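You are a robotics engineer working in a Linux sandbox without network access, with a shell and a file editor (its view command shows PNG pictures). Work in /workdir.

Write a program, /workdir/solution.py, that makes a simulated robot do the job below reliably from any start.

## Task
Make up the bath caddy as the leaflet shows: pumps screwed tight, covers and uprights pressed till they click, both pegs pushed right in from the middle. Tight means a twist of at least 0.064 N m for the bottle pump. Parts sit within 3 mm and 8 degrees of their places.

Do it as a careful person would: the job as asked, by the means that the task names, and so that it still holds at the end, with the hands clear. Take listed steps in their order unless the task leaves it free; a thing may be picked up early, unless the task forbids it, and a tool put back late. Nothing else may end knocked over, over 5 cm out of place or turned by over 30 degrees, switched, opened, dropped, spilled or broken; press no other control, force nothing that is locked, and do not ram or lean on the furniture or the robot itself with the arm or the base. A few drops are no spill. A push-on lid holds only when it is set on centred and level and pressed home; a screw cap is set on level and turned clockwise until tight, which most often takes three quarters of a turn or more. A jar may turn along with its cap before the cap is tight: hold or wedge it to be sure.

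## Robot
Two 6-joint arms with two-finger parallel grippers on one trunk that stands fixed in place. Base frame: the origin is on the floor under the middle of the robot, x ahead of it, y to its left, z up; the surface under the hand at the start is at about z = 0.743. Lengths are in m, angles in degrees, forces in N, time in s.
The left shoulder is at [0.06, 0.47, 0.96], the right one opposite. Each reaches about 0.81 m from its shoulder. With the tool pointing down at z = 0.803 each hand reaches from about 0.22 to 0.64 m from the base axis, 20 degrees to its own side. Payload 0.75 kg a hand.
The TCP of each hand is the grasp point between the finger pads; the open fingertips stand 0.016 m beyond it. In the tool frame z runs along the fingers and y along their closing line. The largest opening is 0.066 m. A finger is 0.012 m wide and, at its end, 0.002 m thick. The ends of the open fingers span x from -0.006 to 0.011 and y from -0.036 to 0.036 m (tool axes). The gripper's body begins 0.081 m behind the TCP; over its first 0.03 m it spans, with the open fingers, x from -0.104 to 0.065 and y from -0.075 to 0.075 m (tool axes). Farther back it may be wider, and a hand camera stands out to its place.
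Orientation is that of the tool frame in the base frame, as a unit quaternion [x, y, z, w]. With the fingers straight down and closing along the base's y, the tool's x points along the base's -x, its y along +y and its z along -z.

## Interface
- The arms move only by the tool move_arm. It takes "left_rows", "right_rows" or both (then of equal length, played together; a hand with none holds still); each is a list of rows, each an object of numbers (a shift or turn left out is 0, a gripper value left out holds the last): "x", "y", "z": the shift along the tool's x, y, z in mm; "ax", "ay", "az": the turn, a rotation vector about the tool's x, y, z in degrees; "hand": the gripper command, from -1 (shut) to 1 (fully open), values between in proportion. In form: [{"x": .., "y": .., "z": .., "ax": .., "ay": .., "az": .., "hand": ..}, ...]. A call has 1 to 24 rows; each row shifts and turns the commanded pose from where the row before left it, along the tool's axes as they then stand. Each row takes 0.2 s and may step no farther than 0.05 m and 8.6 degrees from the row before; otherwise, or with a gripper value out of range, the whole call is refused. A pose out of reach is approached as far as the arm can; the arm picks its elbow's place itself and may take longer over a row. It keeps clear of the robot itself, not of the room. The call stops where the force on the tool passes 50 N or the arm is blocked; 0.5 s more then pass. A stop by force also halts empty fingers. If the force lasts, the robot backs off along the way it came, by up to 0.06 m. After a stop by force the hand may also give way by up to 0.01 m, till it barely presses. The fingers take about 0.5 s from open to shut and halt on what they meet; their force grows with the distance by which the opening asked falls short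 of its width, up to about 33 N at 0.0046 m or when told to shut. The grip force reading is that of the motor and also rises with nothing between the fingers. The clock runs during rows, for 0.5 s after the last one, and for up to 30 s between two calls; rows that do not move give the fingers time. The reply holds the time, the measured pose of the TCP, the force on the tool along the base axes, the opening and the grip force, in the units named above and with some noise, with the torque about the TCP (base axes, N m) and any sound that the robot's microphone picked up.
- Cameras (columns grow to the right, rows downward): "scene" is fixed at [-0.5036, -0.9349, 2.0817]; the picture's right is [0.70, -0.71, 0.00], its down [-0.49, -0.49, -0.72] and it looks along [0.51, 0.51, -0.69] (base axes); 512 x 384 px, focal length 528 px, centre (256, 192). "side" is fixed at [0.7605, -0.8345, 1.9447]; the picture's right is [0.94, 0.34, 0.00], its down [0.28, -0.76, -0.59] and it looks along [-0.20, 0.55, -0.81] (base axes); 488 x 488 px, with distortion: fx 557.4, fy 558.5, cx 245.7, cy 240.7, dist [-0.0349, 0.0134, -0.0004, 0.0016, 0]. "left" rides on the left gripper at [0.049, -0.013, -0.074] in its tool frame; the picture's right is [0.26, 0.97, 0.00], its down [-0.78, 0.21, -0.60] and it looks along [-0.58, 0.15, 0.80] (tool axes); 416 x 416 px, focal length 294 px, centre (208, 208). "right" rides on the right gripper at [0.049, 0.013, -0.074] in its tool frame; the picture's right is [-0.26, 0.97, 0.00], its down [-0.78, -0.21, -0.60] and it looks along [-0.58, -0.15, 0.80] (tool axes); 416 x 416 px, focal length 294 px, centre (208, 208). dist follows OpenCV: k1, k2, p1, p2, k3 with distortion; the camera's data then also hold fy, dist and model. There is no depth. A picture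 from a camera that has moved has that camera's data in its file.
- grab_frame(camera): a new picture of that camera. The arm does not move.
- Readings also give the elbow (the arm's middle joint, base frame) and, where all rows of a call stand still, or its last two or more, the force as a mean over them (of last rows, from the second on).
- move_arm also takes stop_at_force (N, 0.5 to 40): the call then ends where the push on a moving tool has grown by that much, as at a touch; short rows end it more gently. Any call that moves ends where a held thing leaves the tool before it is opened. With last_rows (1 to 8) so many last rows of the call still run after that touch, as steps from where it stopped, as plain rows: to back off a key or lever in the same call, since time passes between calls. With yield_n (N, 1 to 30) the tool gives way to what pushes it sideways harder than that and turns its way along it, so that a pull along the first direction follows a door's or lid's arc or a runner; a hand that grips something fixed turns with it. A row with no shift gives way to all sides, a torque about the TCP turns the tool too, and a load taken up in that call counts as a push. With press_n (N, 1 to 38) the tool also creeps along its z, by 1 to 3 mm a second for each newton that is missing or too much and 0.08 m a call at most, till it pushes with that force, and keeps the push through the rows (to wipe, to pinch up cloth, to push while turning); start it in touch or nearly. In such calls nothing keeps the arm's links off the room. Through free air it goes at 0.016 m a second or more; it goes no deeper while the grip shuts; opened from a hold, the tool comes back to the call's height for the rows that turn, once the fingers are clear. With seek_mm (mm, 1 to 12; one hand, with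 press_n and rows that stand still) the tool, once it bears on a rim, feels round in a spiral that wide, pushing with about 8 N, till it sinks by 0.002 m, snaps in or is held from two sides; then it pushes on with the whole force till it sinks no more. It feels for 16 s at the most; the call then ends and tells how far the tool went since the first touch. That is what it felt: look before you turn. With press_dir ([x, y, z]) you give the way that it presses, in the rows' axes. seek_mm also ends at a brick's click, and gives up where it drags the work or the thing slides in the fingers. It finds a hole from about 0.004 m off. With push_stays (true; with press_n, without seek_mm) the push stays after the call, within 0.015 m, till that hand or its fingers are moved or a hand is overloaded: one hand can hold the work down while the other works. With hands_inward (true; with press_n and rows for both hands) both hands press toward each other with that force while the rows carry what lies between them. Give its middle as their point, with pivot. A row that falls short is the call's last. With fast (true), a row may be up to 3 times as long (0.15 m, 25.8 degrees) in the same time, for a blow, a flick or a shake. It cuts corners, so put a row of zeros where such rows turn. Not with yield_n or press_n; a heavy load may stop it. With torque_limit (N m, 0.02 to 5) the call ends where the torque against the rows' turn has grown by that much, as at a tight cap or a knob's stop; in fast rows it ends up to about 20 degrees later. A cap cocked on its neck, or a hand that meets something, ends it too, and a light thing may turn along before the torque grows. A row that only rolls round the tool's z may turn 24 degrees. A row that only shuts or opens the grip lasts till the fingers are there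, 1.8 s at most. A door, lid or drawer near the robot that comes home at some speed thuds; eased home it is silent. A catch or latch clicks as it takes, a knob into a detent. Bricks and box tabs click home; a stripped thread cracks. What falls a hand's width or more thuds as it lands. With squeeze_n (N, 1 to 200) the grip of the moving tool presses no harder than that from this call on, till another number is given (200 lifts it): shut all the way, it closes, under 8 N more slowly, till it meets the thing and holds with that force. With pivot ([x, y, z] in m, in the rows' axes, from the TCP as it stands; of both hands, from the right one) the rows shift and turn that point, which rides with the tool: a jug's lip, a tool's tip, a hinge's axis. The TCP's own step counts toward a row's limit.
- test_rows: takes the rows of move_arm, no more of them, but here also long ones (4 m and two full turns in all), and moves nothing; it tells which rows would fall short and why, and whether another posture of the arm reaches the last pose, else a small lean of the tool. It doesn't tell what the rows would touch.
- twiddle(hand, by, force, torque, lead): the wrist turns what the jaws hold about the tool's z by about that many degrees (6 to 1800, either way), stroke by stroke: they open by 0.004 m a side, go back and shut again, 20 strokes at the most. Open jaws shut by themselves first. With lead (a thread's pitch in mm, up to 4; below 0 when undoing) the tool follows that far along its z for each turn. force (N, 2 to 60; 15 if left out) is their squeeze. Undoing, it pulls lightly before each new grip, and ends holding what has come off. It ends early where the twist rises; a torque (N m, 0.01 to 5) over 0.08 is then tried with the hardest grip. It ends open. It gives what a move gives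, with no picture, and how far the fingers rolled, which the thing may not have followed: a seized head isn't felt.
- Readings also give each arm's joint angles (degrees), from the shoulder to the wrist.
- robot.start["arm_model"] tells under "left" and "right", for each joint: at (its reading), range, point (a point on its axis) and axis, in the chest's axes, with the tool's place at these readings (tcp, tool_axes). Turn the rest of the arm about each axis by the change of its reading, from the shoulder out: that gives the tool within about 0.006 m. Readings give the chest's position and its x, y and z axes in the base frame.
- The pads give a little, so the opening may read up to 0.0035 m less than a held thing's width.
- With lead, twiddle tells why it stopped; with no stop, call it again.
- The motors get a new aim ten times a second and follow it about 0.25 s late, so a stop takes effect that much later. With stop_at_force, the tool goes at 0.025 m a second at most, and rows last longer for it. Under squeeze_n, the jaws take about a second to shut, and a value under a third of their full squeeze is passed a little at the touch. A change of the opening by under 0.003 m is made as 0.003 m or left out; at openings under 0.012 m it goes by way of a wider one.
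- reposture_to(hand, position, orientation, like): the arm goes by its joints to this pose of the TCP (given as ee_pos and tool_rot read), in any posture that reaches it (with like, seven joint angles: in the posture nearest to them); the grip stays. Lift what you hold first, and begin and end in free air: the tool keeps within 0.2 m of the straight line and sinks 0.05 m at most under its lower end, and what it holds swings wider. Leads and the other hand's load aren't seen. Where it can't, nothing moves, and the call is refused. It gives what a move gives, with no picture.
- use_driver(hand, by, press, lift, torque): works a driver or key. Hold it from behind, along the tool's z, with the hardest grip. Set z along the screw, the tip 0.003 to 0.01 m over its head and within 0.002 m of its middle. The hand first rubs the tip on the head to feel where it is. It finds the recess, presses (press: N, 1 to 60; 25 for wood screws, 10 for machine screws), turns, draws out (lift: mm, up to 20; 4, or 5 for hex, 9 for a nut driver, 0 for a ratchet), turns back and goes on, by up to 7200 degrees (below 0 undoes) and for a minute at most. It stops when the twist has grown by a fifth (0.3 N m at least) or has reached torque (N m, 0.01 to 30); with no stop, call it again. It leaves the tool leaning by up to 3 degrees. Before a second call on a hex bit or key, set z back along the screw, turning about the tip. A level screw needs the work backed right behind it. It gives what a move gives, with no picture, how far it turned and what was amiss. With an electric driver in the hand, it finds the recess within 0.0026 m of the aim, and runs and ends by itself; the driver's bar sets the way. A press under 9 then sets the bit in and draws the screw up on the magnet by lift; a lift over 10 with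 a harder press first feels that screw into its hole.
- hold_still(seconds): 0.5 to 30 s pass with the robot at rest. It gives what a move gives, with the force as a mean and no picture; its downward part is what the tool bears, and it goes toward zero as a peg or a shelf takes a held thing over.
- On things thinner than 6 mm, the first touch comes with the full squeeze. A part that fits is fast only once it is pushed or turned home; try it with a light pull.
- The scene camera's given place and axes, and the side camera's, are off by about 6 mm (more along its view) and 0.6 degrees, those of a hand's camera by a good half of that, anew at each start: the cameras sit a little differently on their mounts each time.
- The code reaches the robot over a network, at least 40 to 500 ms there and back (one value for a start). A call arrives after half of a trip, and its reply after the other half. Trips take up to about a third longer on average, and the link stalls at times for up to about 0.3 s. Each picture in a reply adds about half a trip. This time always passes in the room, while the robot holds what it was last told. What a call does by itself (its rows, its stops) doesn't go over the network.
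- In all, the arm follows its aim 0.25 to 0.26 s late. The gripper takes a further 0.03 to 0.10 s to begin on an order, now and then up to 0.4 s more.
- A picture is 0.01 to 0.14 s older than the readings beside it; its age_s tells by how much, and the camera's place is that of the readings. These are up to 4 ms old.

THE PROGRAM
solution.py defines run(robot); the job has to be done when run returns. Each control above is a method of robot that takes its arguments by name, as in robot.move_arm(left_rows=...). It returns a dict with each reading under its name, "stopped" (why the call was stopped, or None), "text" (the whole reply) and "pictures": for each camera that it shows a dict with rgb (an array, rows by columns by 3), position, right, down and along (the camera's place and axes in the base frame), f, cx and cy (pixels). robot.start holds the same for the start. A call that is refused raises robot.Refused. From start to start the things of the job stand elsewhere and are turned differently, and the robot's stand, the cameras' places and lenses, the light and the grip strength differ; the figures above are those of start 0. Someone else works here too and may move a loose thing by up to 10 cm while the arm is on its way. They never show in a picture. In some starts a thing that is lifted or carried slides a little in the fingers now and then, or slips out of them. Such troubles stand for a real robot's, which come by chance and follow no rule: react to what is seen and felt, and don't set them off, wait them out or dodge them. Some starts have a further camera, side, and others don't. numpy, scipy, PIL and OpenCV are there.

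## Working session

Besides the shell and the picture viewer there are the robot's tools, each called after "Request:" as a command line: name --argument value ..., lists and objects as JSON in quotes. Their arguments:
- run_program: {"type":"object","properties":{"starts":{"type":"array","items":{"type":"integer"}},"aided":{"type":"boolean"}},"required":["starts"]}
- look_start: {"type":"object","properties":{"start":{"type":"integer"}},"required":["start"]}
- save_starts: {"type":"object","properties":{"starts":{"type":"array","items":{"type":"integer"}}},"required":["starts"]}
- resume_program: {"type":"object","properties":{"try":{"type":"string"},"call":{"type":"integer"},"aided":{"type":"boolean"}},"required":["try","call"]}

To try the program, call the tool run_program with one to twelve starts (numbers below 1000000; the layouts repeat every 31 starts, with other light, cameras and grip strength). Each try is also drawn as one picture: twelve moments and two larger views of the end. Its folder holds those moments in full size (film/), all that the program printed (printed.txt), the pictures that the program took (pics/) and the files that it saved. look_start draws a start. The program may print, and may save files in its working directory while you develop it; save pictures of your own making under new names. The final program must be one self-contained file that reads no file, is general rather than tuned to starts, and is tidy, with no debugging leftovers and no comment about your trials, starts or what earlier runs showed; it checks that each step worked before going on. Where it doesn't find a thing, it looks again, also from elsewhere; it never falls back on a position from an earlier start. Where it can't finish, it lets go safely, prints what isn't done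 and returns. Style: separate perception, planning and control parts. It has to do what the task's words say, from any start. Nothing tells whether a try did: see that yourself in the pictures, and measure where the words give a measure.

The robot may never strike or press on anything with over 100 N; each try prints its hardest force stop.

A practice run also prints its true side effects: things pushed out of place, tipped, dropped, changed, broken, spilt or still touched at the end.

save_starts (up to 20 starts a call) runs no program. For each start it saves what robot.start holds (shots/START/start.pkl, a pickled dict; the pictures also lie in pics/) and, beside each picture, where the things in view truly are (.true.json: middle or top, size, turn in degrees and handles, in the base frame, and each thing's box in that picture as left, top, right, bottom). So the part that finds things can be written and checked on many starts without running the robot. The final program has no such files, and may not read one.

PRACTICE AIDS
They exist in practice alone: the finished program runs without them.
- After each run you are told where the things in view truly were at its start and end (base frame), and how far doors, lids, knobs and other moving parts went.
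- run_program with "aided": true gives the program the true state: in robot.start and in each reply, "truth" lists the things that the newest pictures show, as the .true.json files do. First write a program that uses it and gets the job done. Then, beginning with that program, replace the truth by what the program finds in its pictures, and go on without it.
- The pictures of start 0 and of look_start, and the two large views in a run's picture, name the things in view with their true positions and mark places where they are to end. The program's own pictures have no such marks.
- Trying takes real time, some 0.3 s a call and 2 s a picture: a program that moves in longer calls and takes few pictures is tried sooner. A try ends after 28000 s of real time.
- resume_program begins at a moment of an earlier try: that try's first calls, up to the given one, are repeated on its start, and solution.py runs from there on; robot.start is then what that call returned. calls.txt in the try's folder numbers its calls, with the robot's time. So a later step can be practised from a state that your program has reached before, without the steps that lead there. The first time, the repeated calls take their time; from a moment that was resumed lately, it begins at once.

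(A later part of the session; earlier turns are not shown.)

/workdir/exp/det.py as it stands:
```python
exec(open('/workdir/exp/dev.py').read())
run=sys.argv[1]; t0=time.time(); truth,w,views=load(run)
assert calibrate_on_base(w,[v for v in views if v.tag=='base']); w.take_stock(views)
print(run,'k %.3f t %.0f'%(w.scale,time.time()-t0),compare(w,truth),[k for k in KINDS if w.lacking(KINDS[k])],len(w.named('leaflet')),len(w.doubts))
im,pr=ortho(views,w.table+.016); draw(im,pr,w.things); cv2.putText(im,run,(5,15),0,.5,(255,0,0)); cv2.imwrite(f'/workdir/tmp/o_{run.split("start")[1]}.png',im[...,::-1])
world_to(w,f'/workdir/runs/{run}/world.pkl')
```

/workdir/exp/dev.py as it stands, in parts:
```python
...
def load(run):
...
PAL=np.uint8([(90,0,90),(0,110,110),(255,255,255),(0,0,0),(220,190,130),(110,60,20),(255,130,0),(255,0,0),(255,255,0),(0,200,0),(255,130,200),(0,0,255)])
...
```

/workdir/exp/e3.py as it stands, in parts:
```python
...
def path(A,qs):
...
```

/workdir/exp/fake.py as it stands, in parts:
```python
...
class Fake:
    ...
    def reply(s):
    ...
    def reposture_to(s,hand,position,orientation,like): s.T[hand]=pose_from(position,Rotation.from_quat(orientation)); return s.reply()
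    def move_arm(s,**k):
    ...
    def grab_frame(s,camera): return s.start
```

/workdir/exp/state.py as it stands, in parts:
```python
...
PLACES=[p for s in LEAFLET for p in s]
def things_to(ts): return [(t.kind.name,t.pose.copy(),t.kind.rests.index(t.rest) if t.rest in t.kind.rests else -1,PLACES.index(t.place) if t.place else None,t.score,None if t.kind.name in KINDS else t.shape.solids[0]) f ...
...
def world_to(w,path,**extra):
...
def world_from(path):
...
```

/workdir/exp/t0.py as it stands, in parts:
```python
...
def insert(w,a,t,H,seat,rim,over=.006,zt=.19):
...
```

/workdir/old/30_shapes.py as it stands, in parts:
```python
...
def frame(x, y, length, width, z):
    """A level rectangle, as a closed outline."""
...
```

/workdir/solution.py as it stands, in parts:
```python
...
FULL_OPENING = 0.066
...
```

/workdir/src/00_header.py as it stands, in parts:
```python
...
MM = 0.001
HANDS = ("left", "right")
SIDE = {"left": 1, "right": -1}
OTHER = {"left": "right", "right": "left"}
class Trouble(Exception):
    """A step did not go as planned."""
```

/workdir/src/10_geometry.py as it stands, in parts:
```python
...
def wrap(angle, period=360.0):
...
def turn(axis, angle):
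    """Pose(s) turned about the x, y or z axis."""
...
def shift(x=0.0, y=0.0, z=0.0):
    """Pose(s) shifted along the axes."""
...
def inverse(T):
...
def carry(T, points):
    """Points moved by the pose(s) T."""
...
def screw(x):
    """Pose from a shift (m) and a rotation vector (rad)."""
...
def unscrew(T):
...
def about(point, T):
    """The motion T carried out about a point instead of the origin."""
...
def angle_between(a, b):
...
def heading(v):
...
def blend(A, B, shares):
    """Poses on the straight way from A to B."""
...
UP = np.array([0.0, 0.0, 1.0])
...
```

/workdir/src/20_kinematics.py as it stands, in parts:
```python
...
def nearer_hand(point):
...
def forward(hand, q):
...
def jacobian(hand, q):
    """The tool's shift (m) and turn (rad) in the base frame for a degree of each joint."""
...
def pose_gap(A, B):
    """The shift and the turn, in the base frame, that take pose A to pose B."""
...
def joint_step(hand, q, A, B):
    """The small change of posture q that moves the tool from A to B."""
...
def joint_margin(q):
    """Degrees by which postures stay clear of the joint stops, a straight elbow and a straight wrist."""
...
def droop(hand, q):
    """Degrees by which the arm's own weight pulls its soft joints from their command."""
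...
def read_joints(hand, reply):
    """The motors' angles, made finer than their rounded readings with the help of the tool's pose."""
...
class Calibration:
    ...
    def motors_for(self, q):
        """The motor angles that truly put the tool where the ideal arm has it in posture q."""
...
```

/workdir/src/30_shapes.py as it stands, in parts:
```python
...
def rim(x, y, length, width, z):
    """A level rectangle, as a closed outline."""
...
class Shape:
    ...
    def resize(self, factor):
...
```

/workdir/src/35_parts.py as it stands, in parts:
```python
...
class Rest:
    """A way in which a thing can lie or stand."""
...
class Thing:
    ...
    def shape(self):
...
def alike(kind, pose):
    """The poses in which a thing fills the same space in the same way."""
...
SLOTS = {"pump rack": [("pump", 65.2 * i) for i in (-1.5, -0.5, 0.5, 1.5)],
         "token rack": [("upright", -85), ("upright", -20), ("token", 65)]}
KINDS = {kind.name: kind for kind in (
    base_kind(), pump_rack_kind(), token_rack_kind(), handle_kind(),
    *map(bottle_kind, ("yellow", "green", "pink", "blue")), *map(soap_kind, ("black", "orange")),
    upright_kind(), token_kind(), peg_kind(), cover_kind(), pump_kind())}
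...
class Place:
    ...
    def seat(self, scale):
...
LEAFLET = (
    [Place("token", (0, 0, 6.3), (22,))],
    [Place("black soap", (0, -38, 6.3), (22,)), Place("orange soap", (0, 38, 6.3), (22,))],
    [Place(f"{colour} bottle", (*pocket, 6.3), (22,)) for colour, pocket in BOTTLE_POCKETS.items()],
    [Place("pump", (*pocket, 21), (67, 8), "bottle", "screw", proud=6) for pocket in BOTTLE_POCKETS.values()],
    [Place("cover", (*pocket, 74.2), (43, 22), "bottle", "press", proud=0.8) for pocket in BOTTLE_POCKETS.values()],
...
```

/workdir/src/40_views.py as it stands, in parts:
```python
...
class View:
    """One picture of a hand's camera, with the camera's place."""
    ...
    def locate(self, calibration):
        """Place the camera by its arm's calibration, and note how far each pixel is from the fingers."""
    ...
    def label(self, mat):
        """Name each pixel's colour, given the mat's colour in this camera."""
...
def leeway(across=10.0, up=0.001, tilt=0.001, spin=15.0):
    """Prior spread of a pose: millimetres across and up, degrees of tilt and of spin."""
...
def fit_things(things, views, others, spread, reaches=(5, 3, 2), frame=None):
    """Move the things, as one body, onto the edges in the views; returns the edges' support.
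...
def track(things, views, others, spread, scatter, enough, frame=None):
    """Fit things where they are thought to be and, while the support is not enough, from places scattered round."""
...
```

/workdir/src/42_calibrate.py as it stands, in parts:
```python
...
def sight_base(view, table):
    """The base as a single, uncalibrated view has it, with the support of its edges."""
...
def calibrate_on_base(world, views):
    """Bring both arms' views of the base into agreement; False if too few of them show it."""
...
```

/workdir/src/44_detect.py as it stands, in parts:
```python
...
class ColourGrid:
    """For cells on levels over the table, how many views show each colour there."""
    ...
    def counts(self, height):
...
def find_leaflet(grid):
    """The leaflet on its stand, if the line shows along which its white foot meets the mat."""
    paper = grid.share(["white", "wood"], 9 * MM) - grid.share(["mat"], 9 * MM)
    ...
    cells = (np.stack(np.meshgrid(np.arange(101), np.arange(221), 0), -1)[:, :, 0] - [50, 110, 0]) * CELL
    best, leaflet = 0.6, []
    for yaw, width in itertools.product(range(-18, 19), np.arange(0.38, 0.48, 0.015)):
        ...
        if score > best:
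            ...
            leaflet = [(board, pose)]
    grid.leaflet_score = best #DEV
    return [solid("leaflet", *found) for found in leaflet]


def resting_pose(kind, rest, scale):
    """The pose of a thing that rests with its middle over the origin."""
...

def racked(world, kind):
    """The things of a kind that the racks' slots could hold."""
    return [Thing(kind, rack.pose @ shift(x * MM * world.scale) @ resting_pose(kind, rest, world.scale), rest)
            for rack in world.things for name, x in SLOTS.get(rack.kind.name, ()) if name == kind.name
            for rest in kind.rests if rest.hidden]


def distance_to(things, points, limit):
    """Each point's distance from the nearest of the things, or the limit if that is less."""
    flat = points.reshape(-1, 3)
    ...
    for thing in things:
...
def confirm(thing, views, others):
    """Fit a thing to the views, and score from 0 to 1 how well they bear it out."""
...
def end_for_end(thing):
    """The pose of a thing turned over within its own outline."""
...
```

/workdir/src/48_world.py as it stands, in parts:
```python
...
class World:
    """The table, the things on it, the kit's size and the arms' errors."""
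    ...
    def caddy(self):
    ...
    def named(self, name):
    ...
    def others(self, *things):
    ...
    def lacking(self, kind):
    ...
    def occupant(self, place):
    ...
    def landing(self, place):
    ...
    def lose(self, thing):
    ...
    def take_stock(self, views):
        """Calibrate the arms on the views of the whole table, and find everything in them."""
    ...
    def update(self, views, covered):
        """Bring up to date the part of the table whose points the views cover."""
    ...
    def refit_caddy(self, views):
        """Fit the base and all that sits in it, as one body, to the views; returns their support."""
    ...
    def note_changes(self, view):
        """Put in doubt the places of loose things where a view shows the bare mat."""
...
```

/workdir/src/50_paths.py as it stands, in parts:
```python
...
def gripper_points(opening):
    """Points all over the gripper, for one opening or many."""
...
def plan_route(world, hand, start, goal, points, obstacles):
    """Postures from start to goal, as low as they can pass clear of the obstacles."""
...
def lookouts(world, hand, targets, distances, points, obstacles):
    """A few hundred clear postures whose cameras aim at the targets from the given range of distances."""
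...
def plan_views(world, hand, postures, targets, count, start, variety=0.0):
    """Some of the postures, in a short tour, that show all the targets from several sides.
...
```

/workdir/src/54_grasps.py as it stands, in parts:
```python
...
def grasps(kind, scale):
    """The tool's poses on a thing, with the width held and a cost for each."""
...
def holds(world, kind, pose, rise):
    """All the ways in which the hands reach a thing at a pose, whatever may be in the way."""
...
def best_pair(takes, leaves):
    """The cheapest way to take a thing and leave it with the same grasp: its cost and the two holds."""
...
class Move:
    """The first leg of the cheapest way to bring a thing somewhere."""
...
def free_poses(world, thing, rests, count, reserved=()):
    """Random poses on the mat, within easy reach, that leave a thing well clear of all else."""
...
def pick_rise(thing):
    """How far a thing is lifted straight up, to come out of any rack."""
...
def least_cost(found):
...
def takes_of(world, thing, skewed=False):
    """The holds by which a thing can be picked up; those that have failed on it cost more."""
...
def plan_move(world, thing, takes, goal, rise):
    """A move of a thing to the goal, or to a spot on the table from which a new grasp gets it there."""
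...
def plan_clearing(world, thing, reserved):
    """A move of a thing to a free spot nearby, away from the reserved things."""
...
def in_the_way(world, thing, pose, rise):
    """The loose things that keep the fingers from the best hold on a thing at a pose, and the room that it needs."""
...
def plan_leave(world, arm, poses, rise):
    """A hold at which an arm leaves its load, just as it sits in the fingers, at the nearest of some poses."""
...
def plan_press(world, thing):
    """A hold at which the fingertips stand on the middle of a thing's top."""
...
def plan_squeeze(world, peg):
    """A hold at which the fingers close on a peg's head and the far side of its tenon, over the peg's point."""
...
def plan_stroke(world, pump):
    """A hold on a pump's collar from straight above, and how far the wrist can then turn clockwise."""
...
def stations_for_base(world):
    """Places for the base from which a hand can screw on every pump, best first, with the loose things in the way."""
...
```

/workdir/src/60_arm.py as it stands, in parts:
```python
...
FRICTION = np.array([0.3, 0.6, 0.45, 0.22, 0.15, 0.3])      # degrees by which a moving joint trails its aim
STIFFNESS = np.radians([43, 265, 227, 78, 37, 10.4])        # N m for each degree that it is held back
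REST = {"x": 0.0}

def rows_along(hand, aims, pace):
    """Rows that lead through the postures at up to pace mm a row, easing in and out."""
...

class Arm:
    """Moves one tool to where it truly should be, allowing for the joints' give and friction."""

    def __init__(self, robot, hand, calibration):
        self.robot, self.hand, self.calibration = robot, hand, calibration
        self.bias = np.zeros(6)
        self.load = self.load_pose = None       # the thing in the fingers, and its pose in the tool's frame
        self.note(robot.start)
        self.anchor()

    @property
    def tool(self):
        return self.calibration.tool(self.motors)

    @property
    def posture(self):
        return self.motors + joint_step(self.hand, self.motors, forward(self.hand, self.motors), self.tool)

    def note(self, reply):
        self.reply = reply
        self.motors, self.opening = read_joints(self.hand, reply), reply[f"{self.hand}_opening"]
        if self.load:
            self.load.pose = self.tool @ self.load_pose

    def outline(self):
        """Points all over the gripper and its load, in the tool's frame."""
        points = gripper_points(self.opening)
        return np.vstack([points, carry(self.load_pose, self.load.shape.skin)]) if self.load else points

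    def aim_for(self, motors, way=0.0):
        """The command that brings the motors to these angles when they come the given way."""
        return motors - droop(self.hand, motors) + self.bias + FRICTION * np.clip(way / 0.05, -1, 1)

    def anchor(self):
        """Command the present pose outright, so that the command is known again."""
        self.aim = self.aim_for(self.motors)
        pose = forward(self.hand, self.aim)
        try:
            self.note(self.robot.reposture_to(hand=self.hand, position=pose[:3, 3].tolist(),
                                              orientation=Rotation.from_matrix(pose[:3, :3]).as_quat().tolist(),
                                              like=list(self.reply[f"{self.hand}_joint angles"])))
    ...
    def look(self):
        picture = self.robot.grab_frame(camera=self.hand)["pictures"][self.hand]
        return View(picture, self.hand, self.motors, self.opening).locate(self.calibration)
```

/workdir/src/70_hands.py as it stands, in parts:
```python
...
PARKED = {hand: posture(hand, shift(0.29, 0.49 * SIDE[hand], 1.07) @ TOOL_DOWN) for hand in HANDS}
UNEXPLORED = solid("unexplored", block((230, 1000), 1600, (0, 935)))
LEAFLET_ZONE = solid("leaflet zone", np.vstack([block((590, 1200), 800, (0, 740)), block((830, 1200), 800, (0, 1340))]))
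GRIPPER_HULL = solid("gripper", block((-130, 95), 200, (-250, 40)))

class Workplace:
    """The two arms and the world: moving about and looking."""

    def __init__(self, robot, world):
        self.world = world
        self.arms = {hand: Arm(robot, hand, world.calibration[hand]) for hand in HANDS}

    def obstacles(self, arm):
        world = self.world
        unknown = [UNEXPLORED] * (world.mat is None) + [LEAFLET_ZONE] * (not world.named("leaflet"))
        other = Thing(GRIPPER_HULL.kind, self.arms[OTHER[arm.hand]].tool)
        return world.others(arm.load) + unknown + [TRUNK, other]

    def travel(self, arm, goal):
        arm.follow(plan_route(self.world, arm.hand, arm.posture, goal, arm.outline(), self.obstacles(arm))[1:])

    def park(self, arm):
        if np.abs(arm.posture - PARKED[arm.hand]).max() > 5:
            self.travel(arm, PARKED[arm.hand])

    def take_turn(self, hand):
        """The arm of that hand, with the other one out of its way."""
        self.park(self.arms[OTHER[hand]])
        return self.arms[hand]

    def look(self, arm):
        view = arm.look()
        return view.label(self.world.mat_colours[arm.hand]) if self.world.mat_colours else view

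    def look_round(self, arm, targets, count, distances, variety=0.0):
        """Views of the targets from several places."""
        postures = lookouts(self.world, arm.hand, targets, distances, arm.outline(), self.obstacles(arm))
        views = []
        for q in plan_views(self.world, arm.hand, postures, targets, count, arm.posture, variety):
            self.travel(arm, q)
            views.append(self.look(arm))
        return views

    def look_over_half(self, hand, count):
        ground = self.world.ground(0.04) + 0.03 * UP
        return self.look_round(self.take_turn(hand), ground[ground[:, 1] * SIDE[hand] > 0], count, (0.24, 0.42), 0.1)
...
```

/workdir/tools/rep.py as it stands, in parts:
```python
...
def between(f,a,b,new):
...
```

```bash
cd /workdir && export OMP_NUM_THREADS=1; cat > tools/ed <<'E'
#!/bin/bash
# usage: tools/ed <<E  python using rep()/between()  E
cd /workdir; python3 -c "import sys; sys.path.insert(0,'/workdir/tools'); from rep import *; exec(sys.stdin.read())"
E
chmod +x tools/ed; (for i in 0 2 4 6 8 10; do python3 exp/det.py 011_start$i; done > tmp/a.txt 2>&1 & for i in 1 3 5 7 9; do python3 exp/det.py 011_start$i; done > tmp/b.txt 2>&1; wait); cat tmp/a.txt tmp/b.txt | cut -c1-200 | head -30
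```

```text
011_start0 k 1.031 t 16 off [5.19 2.29 0.08] med 0.5 !wooden bath token 1019mm 16deg [] 1 1
011_start2 k 1.048 t 16 off [-0.82  0.83 -1.97] med 0.6 [] 1 0
011_start4 k 1.027 t 16 off [-2.56  1.01 -0.83] med 0.5 [] 1 0
011_start6 k 0.938 t 17 off [-1.9   1.49 -2.71] med 0.6 [] 1 0
011_start8 k 0.953 t 18 off [-5.84  4.24 -1.91] med 0.6 [] 1 0
011_start10 k 0.977 t 15 off [-2.   -3.69 -0.39] med 0.6 [] 1 0
011_start1 k 1.063 t 16 off [ 0.04  0.12 -0.49] med 0.5 [] 1 0
011_start3 k 1.008 t 15 off [-7.77  2.92 -1.44] med 0.7 [] 1 0
011_start5 k 0.994 t 17 off [ 5.25 -9.26 -1.3 ] med 0.8 [] 1 0
011_start7 k 1.035 t 16 off [-2.4  -3.71 -2.11] med 0.7 [] 1 0
011_start9 k 1.062 t 20 off [-0.94  1.02 -1.74] med 0.5 [] 0 0
```

```bash
cd /workdir && export OMP_NUM_THREADS=1 && python3 -c "
import cv2,numpy as np
ims=[cv2.resize(cv2.imread(f'tmp/o_{i}.png'),None,fx=.6,fy=.6,interpolation=cv2.INTER_AREA) for i in (0,2,3,4,6,7,8,9,10)]
cv2.imwrite('tmp/m.png',np.vstack([np.hstack(ims[i:i+3]) for i in (0,3,6)]))"
```

```text
(no output)
```

View /workdir/tmp/m.png

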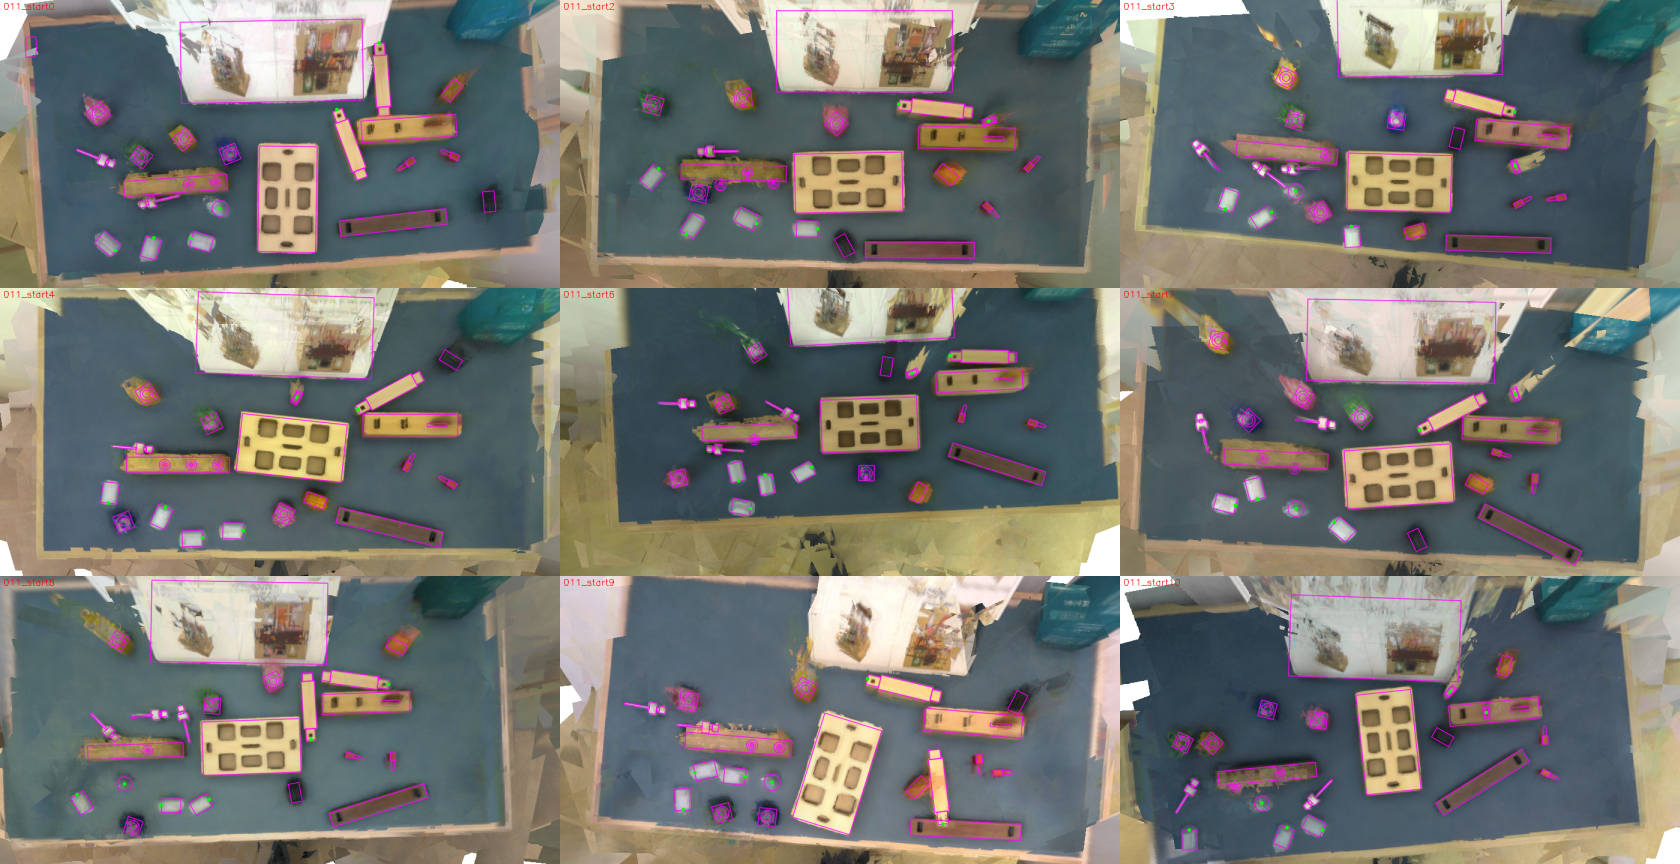

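```bash
cd /workdir && export OMP_NUM_THREADS=1 && cat > tmp/x.py <<'E'
exec(open('/workdir/exp/dev.py').read())
for run in ('011_start9','011_start0','011_start6'):
    truth,_,views=load(run); w=world_from(f'/workdir/runs/{run}/world.pkl')
    for v in views: v.locate(w.calibration[v.hand]).label(w.mat_colours[v.hand])
    g=ColourGrid(views,w.table,[w.base]); t=time.time(); find_leaflet(g); print(g.leaflet_score,time.time()-t)
    if run=='011_start9': im=PAL[g.counts(.009).argmax(0)]
    g=ColourGrid(views,w.table,w.things); o=w.others(*w.named('token'))
    for t in racked(w,KINDS['token']): print(t.middle,confirm(t,views,o))
    r=w.named('token rack')[0]; print(confirm(r,views,[w.base]),confirm(Thing(r.kind,about(r.middle,turn('z',180))@r.pose,r.rest),views,[w.base]))
cv2.imwrite('/workdir/tmp/m.png',im.transpose(1,0,2)[::-1,::-1,::-1])
E
sed -i 's/best, leaflet = 0.6, \[\]/best, leaflet = 0.4, []/' src/44_detect.py; python3 tmp/x.py
```

```text
0.5990521907806396 1.099146842956543
[ 0.55 -0.4   0.79] 0.7445578825140862
0.8829478516346683 0.7693415163138498
0.7183620929718018 1.1569797992706299
[ 0.59 -0.26  0.78] 0.16259423946149293
0.6415401831471336 0.6672837707862628
0.6997974514961243 1.0359256267547607
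[ 0.69 -0.41  0.78] 0.8265081501631918
0.9020206697390554 0.7996413074465218
```

```bash
cd /workdir && export OMP_NUM_THREADS=1 && tools/ed <<'E'
between('src/44_detect.py','def racked','def distance_to','''def racked(world, kind):
    """The things of a kind that the racks' slots could hold, whichever way round the racks are."""
    return [Thing(kind, rack.pose @ shift(x * MM * world.scale) @ resting_pose(kind, rest, world.scale), rest)
            for rack in world.fixtures
            for x in {x * s for name, x in SLOTS.get(rack.kind.name, ()) for s in (-1, 1) if name == kind.name}
            for rest in kind.rests if rest.hidden]


''')
rep('src/44_detect.py','    grid.leaflet_score = best #DEV\n','')
between('src/60_arm.py','class Arm','','''class Arm:
    """Moves one tool to where it truly should be, allowing for the joints' give and friction."""

    def __init__(self, robot, hand, calibration):
        self.robot, self.hand, self.calibration = robot, hand, calibration
        self.bias = np.zeros(6)
        self.load = self.load_pose = None       # the thing in the fingers, and its pose in the tool's frame
        self.clicks = 0
        self.note(robot.start)
        self.anchor()

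    @property
    def tool(self):
        return self.calibration.tool(self.motors)

    @property
    def posture(self):
        return self.motors + joint_step(self.hand, self.motors, forward(self.hand, self.motors), self.tool)

    @property
    def shut(self):
        return self.opening < MM

    def note(self, reply):
        self.reply = reply
        self.motors, self.opening = read_joints(self.hand, reply), reply[f"{self.hand}_opening"]
        heard = reply["text"].partition("heard:")[2]
        self.clicks += "click" in heard or "snap" in heard
        if self.load:
            self.load.pose = self.tool @ self.load_pose

    def outline(self):
        """Points all over the gripper and its load, in the tool's frame."""
        points = gripper_points(self.opening)
        return np.vstack([points, carry(self.load_pose, self.load.shape.skin)]) if self.load else points

    def aim_for(self, motors, way=0.0):
        """The command that brings the motors to these angles when they come the given way."""
        return motors - droop(self.hand, motors) + self.bias + FRICTION * np.clip(way / 0.05, -1, 1)

    def anchor(self):
        """Command the present pose outright, so that the command is known again."""
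        self.aim = self.aim_for(self.motors)
        pose = forward(self.hand, self.aim)
        try:
            self.note(self.robot.reposture_to(hand=self.hand, position=pose[:3, 3].tolist(),
                                              orientation=Rotation.from_matrix(pose[:3, :3]).as_quat().tolist(),
                                              like=list(self.reply[f"{self.hand}_joint angles"])))
        except self.robot.Refused as refusal:
            print(f"The {self.hand} arm keeps its command: {refusal}")

    def play(self, rows, **options):
        """Play rows; returns why they were stopped, or None if they all ran."""
        for first in range(0, len(rows), 24):
            self.note(self.robot.move_arm(**{f"{self.hand}_rows": rows[first:first + 24]}, **options))
            if self.reply["stopped"] or "out of reach" in self.reply["text"]:
                reason = self.reply["stopped"] or "out of reach"
                self.anchor()
                return reason
        return None

    def send(self, rows, **options):
        reason = self.play(rows, **options)
        if self.load and self.shut:
            raise Trouble(f"the {self.load.kind.name} has slipped out of the fingers")
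        if reason:
            raise Trouble(f"the {self.hand} arm was stopped ({reason})")

    def command(self, aims, pace, rest=1, opening=None):
        rows = rows_along(self.hand, np.vstack([self.aim, *aims]), pace)
        if opening:
            rows[len(rows) // 2].update(grip_row(opening))
        self.aim = aims[-1]
        self.send(rows + [REST] * rest)

    def follow(self, postures, pace=40.0, free=True, opening=None):
        """Pass through the postures; in free air, learn from where the joints come to rest."""
        path = [self.motors] + [self.calibration.motors_for(q) for q in postures]
        aims = [self.aim_for(motors, motors - before) for before, motors in zip(path, path[1:])]
        self.command(aims, pace, opening=opening)
        if free:
            self.learn(path[-1], np.abs(path[-1] - path[-2]) > 0.05)

    def learn(self, motors, driven):
        self.bias = np.clip(self.bias + 0.25 * driven * np.clip(motors - self.motors, -0.4, 0.4), -1.2, 1.2)

    def line(self, start, goal):
        """Postures on the straight way between two poses."""
        gap = pose_gap(start, goal)
        count = 1 + int(max(np.linalg.norm(gap[:3]) / 0.008, np.linalg.norm(gap[3:]) / 0.05))
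        postures = posture(self.hand, blend(start, goal, np.r_[0.15, 1:count + 1] / count))
        if joint_margin(postures[-1]) < -5 or np.abs(postures[-1] - self.motors).max() > 150:
            raise Trouble(f"the {self.hand} arm does not reach")
        return postures[joint_margin(postures) > -99]

    def glide(self, *goals, pace=15.0, free=True):
        """Go straight from pose to pose."""
        self.follow(np.vstack([self.line(*leg) for leg in zip((self.tool, *goals), goals)]), pace, free)

    def settle(self, goal, points, tolerance, tries=3):
        """Nudge the joints until points that ride with the tool are, seen from above, where the goal has them."""
        motors = self.calibration.motors_for(self.line(goal, goal)[-1])
        for _ in range(tries):
            miss = (carry(self.tool, points) - carry(goal, points)) * [1, 1, 0.4]
            if np.linalg.norm(miss, axis=-1).max() < tolerance:
                break
            way = motors - self.motors
            driven = np.abs(way) > [0.03, 0.06, 0.05, 0.06, 0.06, 0.1]
            self.command([self.aim_for(motors, way * driven * 9)], 5.0)
            self.learn(motors, driven)

    def bear_down(self, pose, force):
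        """Push straight down with a force on what the fingertips touch at that pose, by aiming beyond it."""
        motors = self.calibration.motors_for(self.line(pose, pose)[-1])
        push = -force * UP
        torque = np.degrees(jacobian(self.hand, motors)).T @ np.r_[push, np.cross(pose[:3, 2] * FINGERTIP, push)]
        self.command([self.aim_for(motors, torque) + torque / STIFFNESS], 5.0, rest=2)

    def relax(self):
        self.command([self.aim_for(self.motors)], 10.0, rest=0)

    def roll(self, angle, pace, lead=0.0, **options):
        """Roll the tool clockwise about its z, advancing lead mm a turn; returns why that was stopped, or None."""
        count = int(np.ceil(abs(angle) / pace))
        rolled = self.aim + [0, 0, 0, 0, 0, angle]
        pose = forward(self.hand, rolled)
        self.aim = rolled + joint_step(self.hand, rolled, pose, pose @ shift(z=lead * MM * angle / 360))
        return self.play([{"az": float(angle / count), "z": float(lead * angle / count / 360)} for _ in range(count)], **options)

    def jaws(self, opening, squeeze=200):
        """Open the fingers that wide, or with 0 shut them on a thing with the given squeeze."""
        self.send([grip_row(opening)] + [REST] * (1 if opening else 3), squeeze_n=squeeze)

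    def look(self):
        picture = self.robot.grab_frame(camera=self.hand)["pictures"][self.hand]
        return View(picture, self.hand, self.motors, self.opening).locate(self.calibration)
''')
rep('src/60_arm.py','''def rows_along''','''def grip_row(opening):
    return {"hand": float(np.clip(2 * opening / FULL_OPENING - 1, -1, 1))}


def rows_along''')
between('src/70_hands.py','class Workplace','','''class Workplace:
    """The two arms and the world: moving about and looking."""

    def __init__(self, robot, world):
        self.world = world
        self.arms = {hand: Arm(robot, hand, world.calibration[hand]) for hand in HANDS}

    def obstacles(self, arm):
        world = self.world
        unknown = [UNEXPLORED] * bool(world.mat is None or world.doubts) + [LEAFLET_ZONE] * (not world.named("leaflet"))
        other = Thing(GRIPPER_HULL.kind, self.arms[OTHER[arm.hand]].tool)
        return world.others(arm.load) + unknown + [TRUNK, other]

    def travel(self, arm, goal, opening=None):
        points = gripper_points(max(opening, arm.opening)) if opening else arm.outline()
        route = plan_route(self.world, arm.hand, arm.posture, goal, points, self.obstacles(arm))
        arm.follow(route[1:], opening=opening)

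    def back_out(self, arm):
        """Lift the tool straight up until it is clear of everything."""
        tools = shift(z=np.arange(0, 0.13, 0.01)) @ arm.tool
        postures = posture(arm.hand, tools)
        count = max(1, int(np.cumprod(joint_margin(postures) > -5).sum()))
        gaps = distance_to(self.world.others(arm.load), carry(tools[:count], arm.outline()), 0.012).min(1)
        if gaps.argmax():
            arm.glide(tools[gaps.argmax()], free=False)

    def park(self, arm):
        if np.abs(arm.posture - PARKED[arm.hand]).max() > 5:
            self.travel(arm, PARKED[arm.hand])

    def take_turn(self, hand):
        """The arm of that hand, with the other one out of its way."""
        self.park(self.arms[OTHER[hand]])
        return self.arms[hand]

    def look(self, arm):
        view = arm.look()
        return view.label(self.world.mat_colours[arm.hand]) if self.world.mat_colours else view

    def look_round(self, arm, targets, count, distances, variety=0.0):
        """Views of the targets from several places."""
        postures = lookouts(self.world, arm.hand, targets, distances, gripper_points(FULL_OPENING), self.obstacles(arm))
        views = []
        for q in plan_views(self.world, arm.hand, postures, targets, count, arm.posture, variety):
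            self.travel(arm, q, FULL_OPENING)
            views.append(self.look(arm))
        if not views:
            raise Trouble("there is no place to look from")
        return views

    def look_over_half(self, hand, count):
        ground = self.world.ground(0.04) + 0.03 * UP
        return self.look_round(self.take_turn(hand), ground[ground[:, 1] * SIDE[hand] > 0], count, (0.24, 0.42), 0.1)

    def survey(self):
        """Look over the table, calibrate both arms on the base, and find the kit."""
        world = self.world
        views, close_ups, sightings = [], [], []
        for hand in HANDS:
            views += self.look_over_half(hand, 13)
            sightings += [sight_base(view, world.table) for view in views[len(sightings):]]
            support, base = max(sightings, key=lambda sighting: sighting[0])
            targets = carry(base.pose if support > 0.5 else shift(0.48, 0, world.table), rim(0, 0, 0.2, 0.12, 0.028))
            close_ups += self.look_round(self.arms[hand], targets, 11, (0.26, 0.4), 1.0)
        self.views = views, close_ups #DEV
        if not calibrate_on_base(world, close_ups):
            raise Trouble("the base is not to be seen")
        world.take_stock(views + close_ups)

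    def clear_doubts(self):
        """Look closely wherever the scene may have changed."""
        world = self.world
        while world.doubts:
            spot, ground = world.doubts[0], world.ground(0.03) + 0.03 * UP
            near = ground[np.argsort(np.linalg.norm(ground - spot, axis=1))[:55]]
            world.update(self.look_round(self.take_turn(nearer_hand(spot)), near, 7, (0.22, 0.36)), near)
            world.doubts = [other for other in world.doubts if np.linalg.norm(other - spot) > 0.05]

    def search(self):
        """Look over the whole table again."""
        views = [view for hand in HANDS for view in self.look_over_half(hand, 14)]
        self.world.update(views, self.world.ground(0.03))
''')
E
cat > src/80_handling.py <<'E'
# ======================================================================================================
# Control: handling the parts
# ======================================================================================================

IN_HAND = np.r_[np.array([2, 0.5, 2]) * MM, np.radians([1, 4, 1])]     # how a thing can shift between the pads
PECKS = [(0, 0, 0), (0, 0, 0), (0, 2, 0), (0, -2, 0), (2, 0, 0), (-2, 0, 0), (0, 0, 1), (0, 0, -1),
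         (2.5, 2.5, 0), (-2.5, -2.5, 0), (2.5, -2.5, 0), (-2.5, 2.5, 0)]       # mm, mm and degrees off the aim
THREAD_LEAD = 3.5
RUNNING_TORQUE, TIGHT_TORQUE = 0.06, 0.12


def misfit(thing, pose):
    """By how many millimetres and degrees a thing is off a pose."""
    apart = np.linalg.norm(thing.middle - carry(pose, thing.shape.middle)) / MM
    relative = inverse(pose) @ thing.pose
    spin = wrap(heading(relative[:, 0]), thing.kind.period) if thing.kind.period else 0.0
    return apart, np.hypot(angle_between(relative[:3, 2], UP), spin)


def sits_at(thing, pose):
    apart, turned = misfit(thing, pose)
    return apart < 2.7 and turned < 6


class Handler(Workplace):
    """Takes things up, puts them down, and fits and fastens them in the caddy."""

    def approach(self, hold):
        arm = self.take_turn(hold.hand)
        self.travel(arm, hold.above, hold.opening)
        return arm

    def sight_thing(self, arm, thing):
        """Fit a thing to a view from just above it, and make sure that it is still where it was."""
        world, view, before = self.world, self.look(arm), thing.pose
        spread = leeway(4, 0.7, spin=6) if thing.rest.firm else leeway(4, 1, 2, 6)
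        support = track([thing], [view], world.others(thing), spread, leeway(4, spin=5), 0.55)
        dev("sight", thing.kind.name, support, misfit(thing, before)) #DEV
        if support < 0.35:
            thing.pose = before
            world.doubts.append(thing.middle)
        world.note_changes(view)
        if world.doubts or misfit(thing, before)[0] > 6 or misfit(thing, before)[1] > 9:
            raise Trouble(f"things have moved at the {thing.kind.name}")
        return thing.pose @ inverse(before)

    def sight_load(self, arm, views, scatter=IN_HAND * 2):
        """Fit the load's pose in the fingers to the views."""
        thing, before = arm.load, arm.load.pose
        support = track([thing], views, self.world.others(thing), IN_HAND, scatter, 0.6, arm.tool @ shift(*PAD))
        dev("load", support, unscrew(shift(*-PAD) @ inverse(arm.tool) @ thing.pose @ inverse(arm.load_pose) @ shift(*PAD)) * MD, "op", arm.opening / MM) #DEV
        if support < 0.3:
            thing.pose = before
        arm.load_pose = inverse(arm.tool) @ thing.pose

    def sight_caddy(self, arm):
        """Fit the caddy, and the load if there is one, to a new view."""
        world, view = self.world, self.look(arm)
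        before = world.base.pose #DEV
        support = world.refit_caddy([view])
        dev("caddy", support, pose_gap(before, world.base.pose) * MD) #DEV
        if support < 0.35:
            world.doubts.append(world.base.middle)
            raise Trouble("the caddy is not where it was")
        if arm.load:
            self.sight_load(arm, [view])
        return view

    def pick(self, thing, hold):
        """Take a thing and lift it; returns the arm that has it."""
        arm = self.approach(hold)
        goal = self.sight_thing(arm, thing) @ hold.tool
        arm.glide(shift(z=0.85 * hold.rise) @ goal, goal, pace=12.0)
        dev("down", pose_gap(goal, arm.tool) * MD, "op", arm.opening / MM, hold.opening / MM) #DEV
        if arm.tool[2, 3] - goal[2, 3] > 5 * MM:
            raise Trouble(f"the fingers have met something at the {thing.kind.name}")
        arm.settle(goal, PAD, 1.6 * MM, 2)
        arm.jaws(0, thing.kind.squeeze)
        dev("shut", pose_gap(goal, arm.tool) * MD, "op", arm.opening / MM, hold.width / MM) #DEV
        tools, widths, _ = grasps(thing.kind, self.world.scale)
        if arm.shut:
            self.world.doubts.append(thing.middle)
            raise Trouble(f"the fingers have missed the {thing.kind.name}")
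        grasp, square = tools[hold.grasp], abs(arm.opening + MM - widths[hold.grasp]) < 2.5 * MM
        pose = min(alike(thing.kind, thing.pose), key=lambda pose: np.linalg.norm(pose_gap(pose @ grasp, goal)[3:]))
        offset = unscrew(shift(*-PAD) @ inverse(arm.tool) @ pose @ grasp @ shift(*PAD))
        arm.load, arm.load_pose = thing, about(PAD, screw(offset * ([1, 0, 1, 0, 1, 0] if square else 1))) @ inverse(grasp)
        arm.glide(shift(z=hold.rise) @ arm.tool)
        self.sight_load(arm, [self.look(arm)], IN_HAND * 2 if square else leeway(4, 4, 10, 10))
        return arm, square

    def release(self, arm, hold):
        """Let go of the load where it is, and rise clear of it."""
        arm.relax()
        arm.load = None
        arm.jaws(max(hold.opening, arm.opening + 5 * MM))
        arm.glide(shift(z=hold.rise) @ arm.tool)

    def put_down(self, arm, poses):
        """Leave the load on the table at one of the poses."""
        thing, leave = arm.load, plan_leave(self.world, arm, poses, TABLE_RISE)
        destination = leave.tool @ arm.load_pose
        self.travel(arm, leave.above)
        self.sight_load(arm, [self.look(arm)])
        goal = destination @ inverse(arm.load_pose)
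        arm.glide(shift(z=0.03) @ goal, shift(z=-1.5 * MM) @ goal, pace=10.0, free=False)
        dev("put", pose_gap(goal, arm.tool) * MD) #DEV
        self.release(arm, leave)
        thing.pose = shift(*(thing.pose - destination)[:2, 3]) @ destination
        thing.rest = min(thing.kind.rests, key=lambda rest: abs(rest.attitude[2, 2] - destination[2, 2]))

    def lower_through(self, arm, goal, gates):
        """Lower the load to the goal through openings at those heights; returns the height of one that bars it."""
        for gate in gates:
            arm.glide(shift(z=gate + 4 * MM) @ goal, shift(z=gate - 9 * MM) @ goal, pace=6.0, free=False)
            dev("gate", gate / MM, pose_gap(goal @ arm.load_pose, arm.load.pose) * MD) #DEV
            if arm.tool[2, 3] - goal[2, 3] > gate - 4 * MM:
                return gate
        arm.glide(shift(z=-3 * MM) @ goal, pace=6.0, free=False)
        dev("bottom", pose_gap(goal @ arm.load_pose, arm.load.pose) * MD) #DEV
        return None

    def slide_home(self, arm, goal, way):
        """Slide the load a way from the goal; if it is barred early, draw it back and return False."""
        arm.glide(shift(z=0.5 * MM) @ goal, pace=6.0, free=False)
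        arm.settle(shift(z=0.5 * MM) @ goal, carry(arm.load_pose, arm.load.shape.corners), 1.2 * MM)
        dev("landed", pose_gap(goal @ arm.load_pose, arm.load.pose) * MD) #DEV
        arm.glide(shift(*1.1 * way - 0.5 * MM * UP) @ goal, pace=4.0, free=False)
        gone = (arm.tool - goal)[:3, 3] @ way / (way @ way)
        dev("slid", gone, pose_gap(goal @ arm.load_pose, arm.load.pose) * MD) #DEV
        if gone < 0.62:
            arm.glide(shift(*-0.1 * way) @ goal, pace=6.0, free=False)
        return gone >= 0.62

    def insert(self, arm, place):
        """Bring the load into its place and let go of it there."""
        world, thing, size = self.world, arm.load, MM * self.world.scale
        leave = plan_leave(world, arm, [world.landing(place)], place.rise(world.scale))
        facing = inverse(world.landing(place)) @ leave.tool @ arm.load_pose
        gates = [gate * size for gate in place.gates]
        self.travel(arm, leave.above)
        for x, y, spin in PECKS:
            self.sight_caddy(arm)
            goal = world.landing(place) @ shift(x * MM, y * MM) @ turn("z", spin) @ facing @ inverse(arm.load_pose)
            over = shift(z=max(gates, default=0) + 7 * MM) @ goal
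            arm.glide(over, pace=8.0)
            arm.settle(over, carry(arm.load_pose, thing.shape.corners * [1, 1, 0]), 1.4 * MM, 2)
            dev("over", pose_gap(over @ arm.load_pose, arm.load.pose) * MD) #DEV
            if place.short:
                home = self.slide_home(arm, goal, (world.seat(place) - world.landing(place))[:3, 3])
            else:
                barred = self.lower_through(arm, goal, gates)
                home = barred is None
                if thing.kind.name == "cover" and barred == gates[0] == place.gates[0] * size:
                    arm.load_pose = inverse(arm.tool) @ end_for_end(thing)
                    raise Trouble("the cover is upside down")
                gates = [gate for gate in gates if home or gate <= barred]
            if home:
                return self.release(arm, leave)
            arm.glide(shift(z=max(gates, default=0) + 7 * MM) @ goal, pace=8.0)
        raise Trouble(f"the {place} does not go in")

    def inspect(self, arm, thing, pose):
        """Fit a thing that should be at a pose on the caddy, looking from more sides if it seems not to be."""
        world = self.world
        on_base, others = inverse(world.base.pose) @ pose, world.others(thing)
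        view = self.sight_caddy(arm)
        support = fit_things([thing], [view], others, leeway(1.5, 1, 2, 2))
        dev("inspect", support, misfit(thing, world.base.pose @ on_base), (inverse(world.base.pose @ on_base) @ thing.pose)[:3, 3] / MM) #DEV
        if support < 0.5 or not sits_at(thing, world.base.pose @ on_base):
            views = self.look_round(arm, thing.corners, 4, (0.15, 0.26))
            world.refit_caddy(views)
            support = track([thing], views, others, leeway(3, 3, 5, 5), leeway(6, 8, 8, 8), 0.55)
            dev("inspect more", support, misfit(thing, world.base.pose @ on_base), (inverse(world.base.pose @ on_base) @ thing.pose)[:3, 3] / MM) #DEV
            if support < 0.35:
                world.lose(thing)
                raise Trouble(f"the {thing.kind.name} is not where it was put")
        return sits_at(thing, world.base.pose @ on_base)

    def press_home(self, thing, forces=(10, 17, 24, 31, 38)):
        """Press a thing down with the fingertips, harder and harder till it clicks; returns whether it did."""
        hold = plan_press(self.world, thing)
        on_thing = inverse(thing.pose) @ hold.tool
        arm = self.approach(hold)
        self.sight_caddy(arm)
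        goal, clicks = thing.pose @ on_thing, arm.clicks
        arm.glide(shift(z=5 * MM) @ goal, pace=10.0)
        arm.settle(shift(z=5 * MM) @ goal, PAD, 1.4 * MM, 2)
        arm.glide(shift(z=-2 * MM) @ goal, pace=4.0, free=False)
        for force in forces:
            if arm.clicks > clicks or np.linalg.norm((arm.tool - goal)[:3, 3]) > 6 * MM:
                break
            arm.bear_down(goal, force)
            dev("press", force, pose_gap(goal, arm.tool) * MD, arm.reply[arm.hand + "_force"]) #DEV
        arm.relax()
        arm.glide(shift(z=hold.rise) @ arm.tool)
        return self.inspect(arm, thing, self.world.seat(thing.place)) and arm.clicks > clicks

    def screw_tight(self, pump):
        """Turn a pump stroke by stroke till it is tight; returns whether it then sits on its bottle."""
        world = self.world
        arm = self.approach(plan_stroke(world, pump)[0])
        fit_things([pump], [self.sight_caddy(arm)], world.others(pump), leeway(1.5, 0.5))
        hold, sweep = plan_stroke(world, pump)
        grip, lowest = hold.tool, hold.tool[2, 3] - (pump.pose - world.seat(pump.place))[2, 3]
        turned, snug, tight = 0.0, False, False
        arm.glide(shift(z=0.04) @ grip, grip, pace=12.0)
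        for _ in range(14):
            arm.settle(grip, np.zeros(3), MM)
            arm.jaws(0)
            roll, width = arm.motors[5], arm.opening
            dev("grip", pose_gap(grip, arm.tool) * MD, width / MM) #DEV
            if abs(width - hold.width) < 3 * MM:
                if snug:
                    tight = bool(arm.roll(36, 3, torque_limit=TIGHT_TORQUE)) or arm.opening < width - 0.5 * MM
                else:
                    snug = bool(arm.roll(sweep, 8, THREAD_LEAD, torque_limit=RUNNING_TORQUE))
            stroke = arm.motors[5] - roll
            turned += stroke
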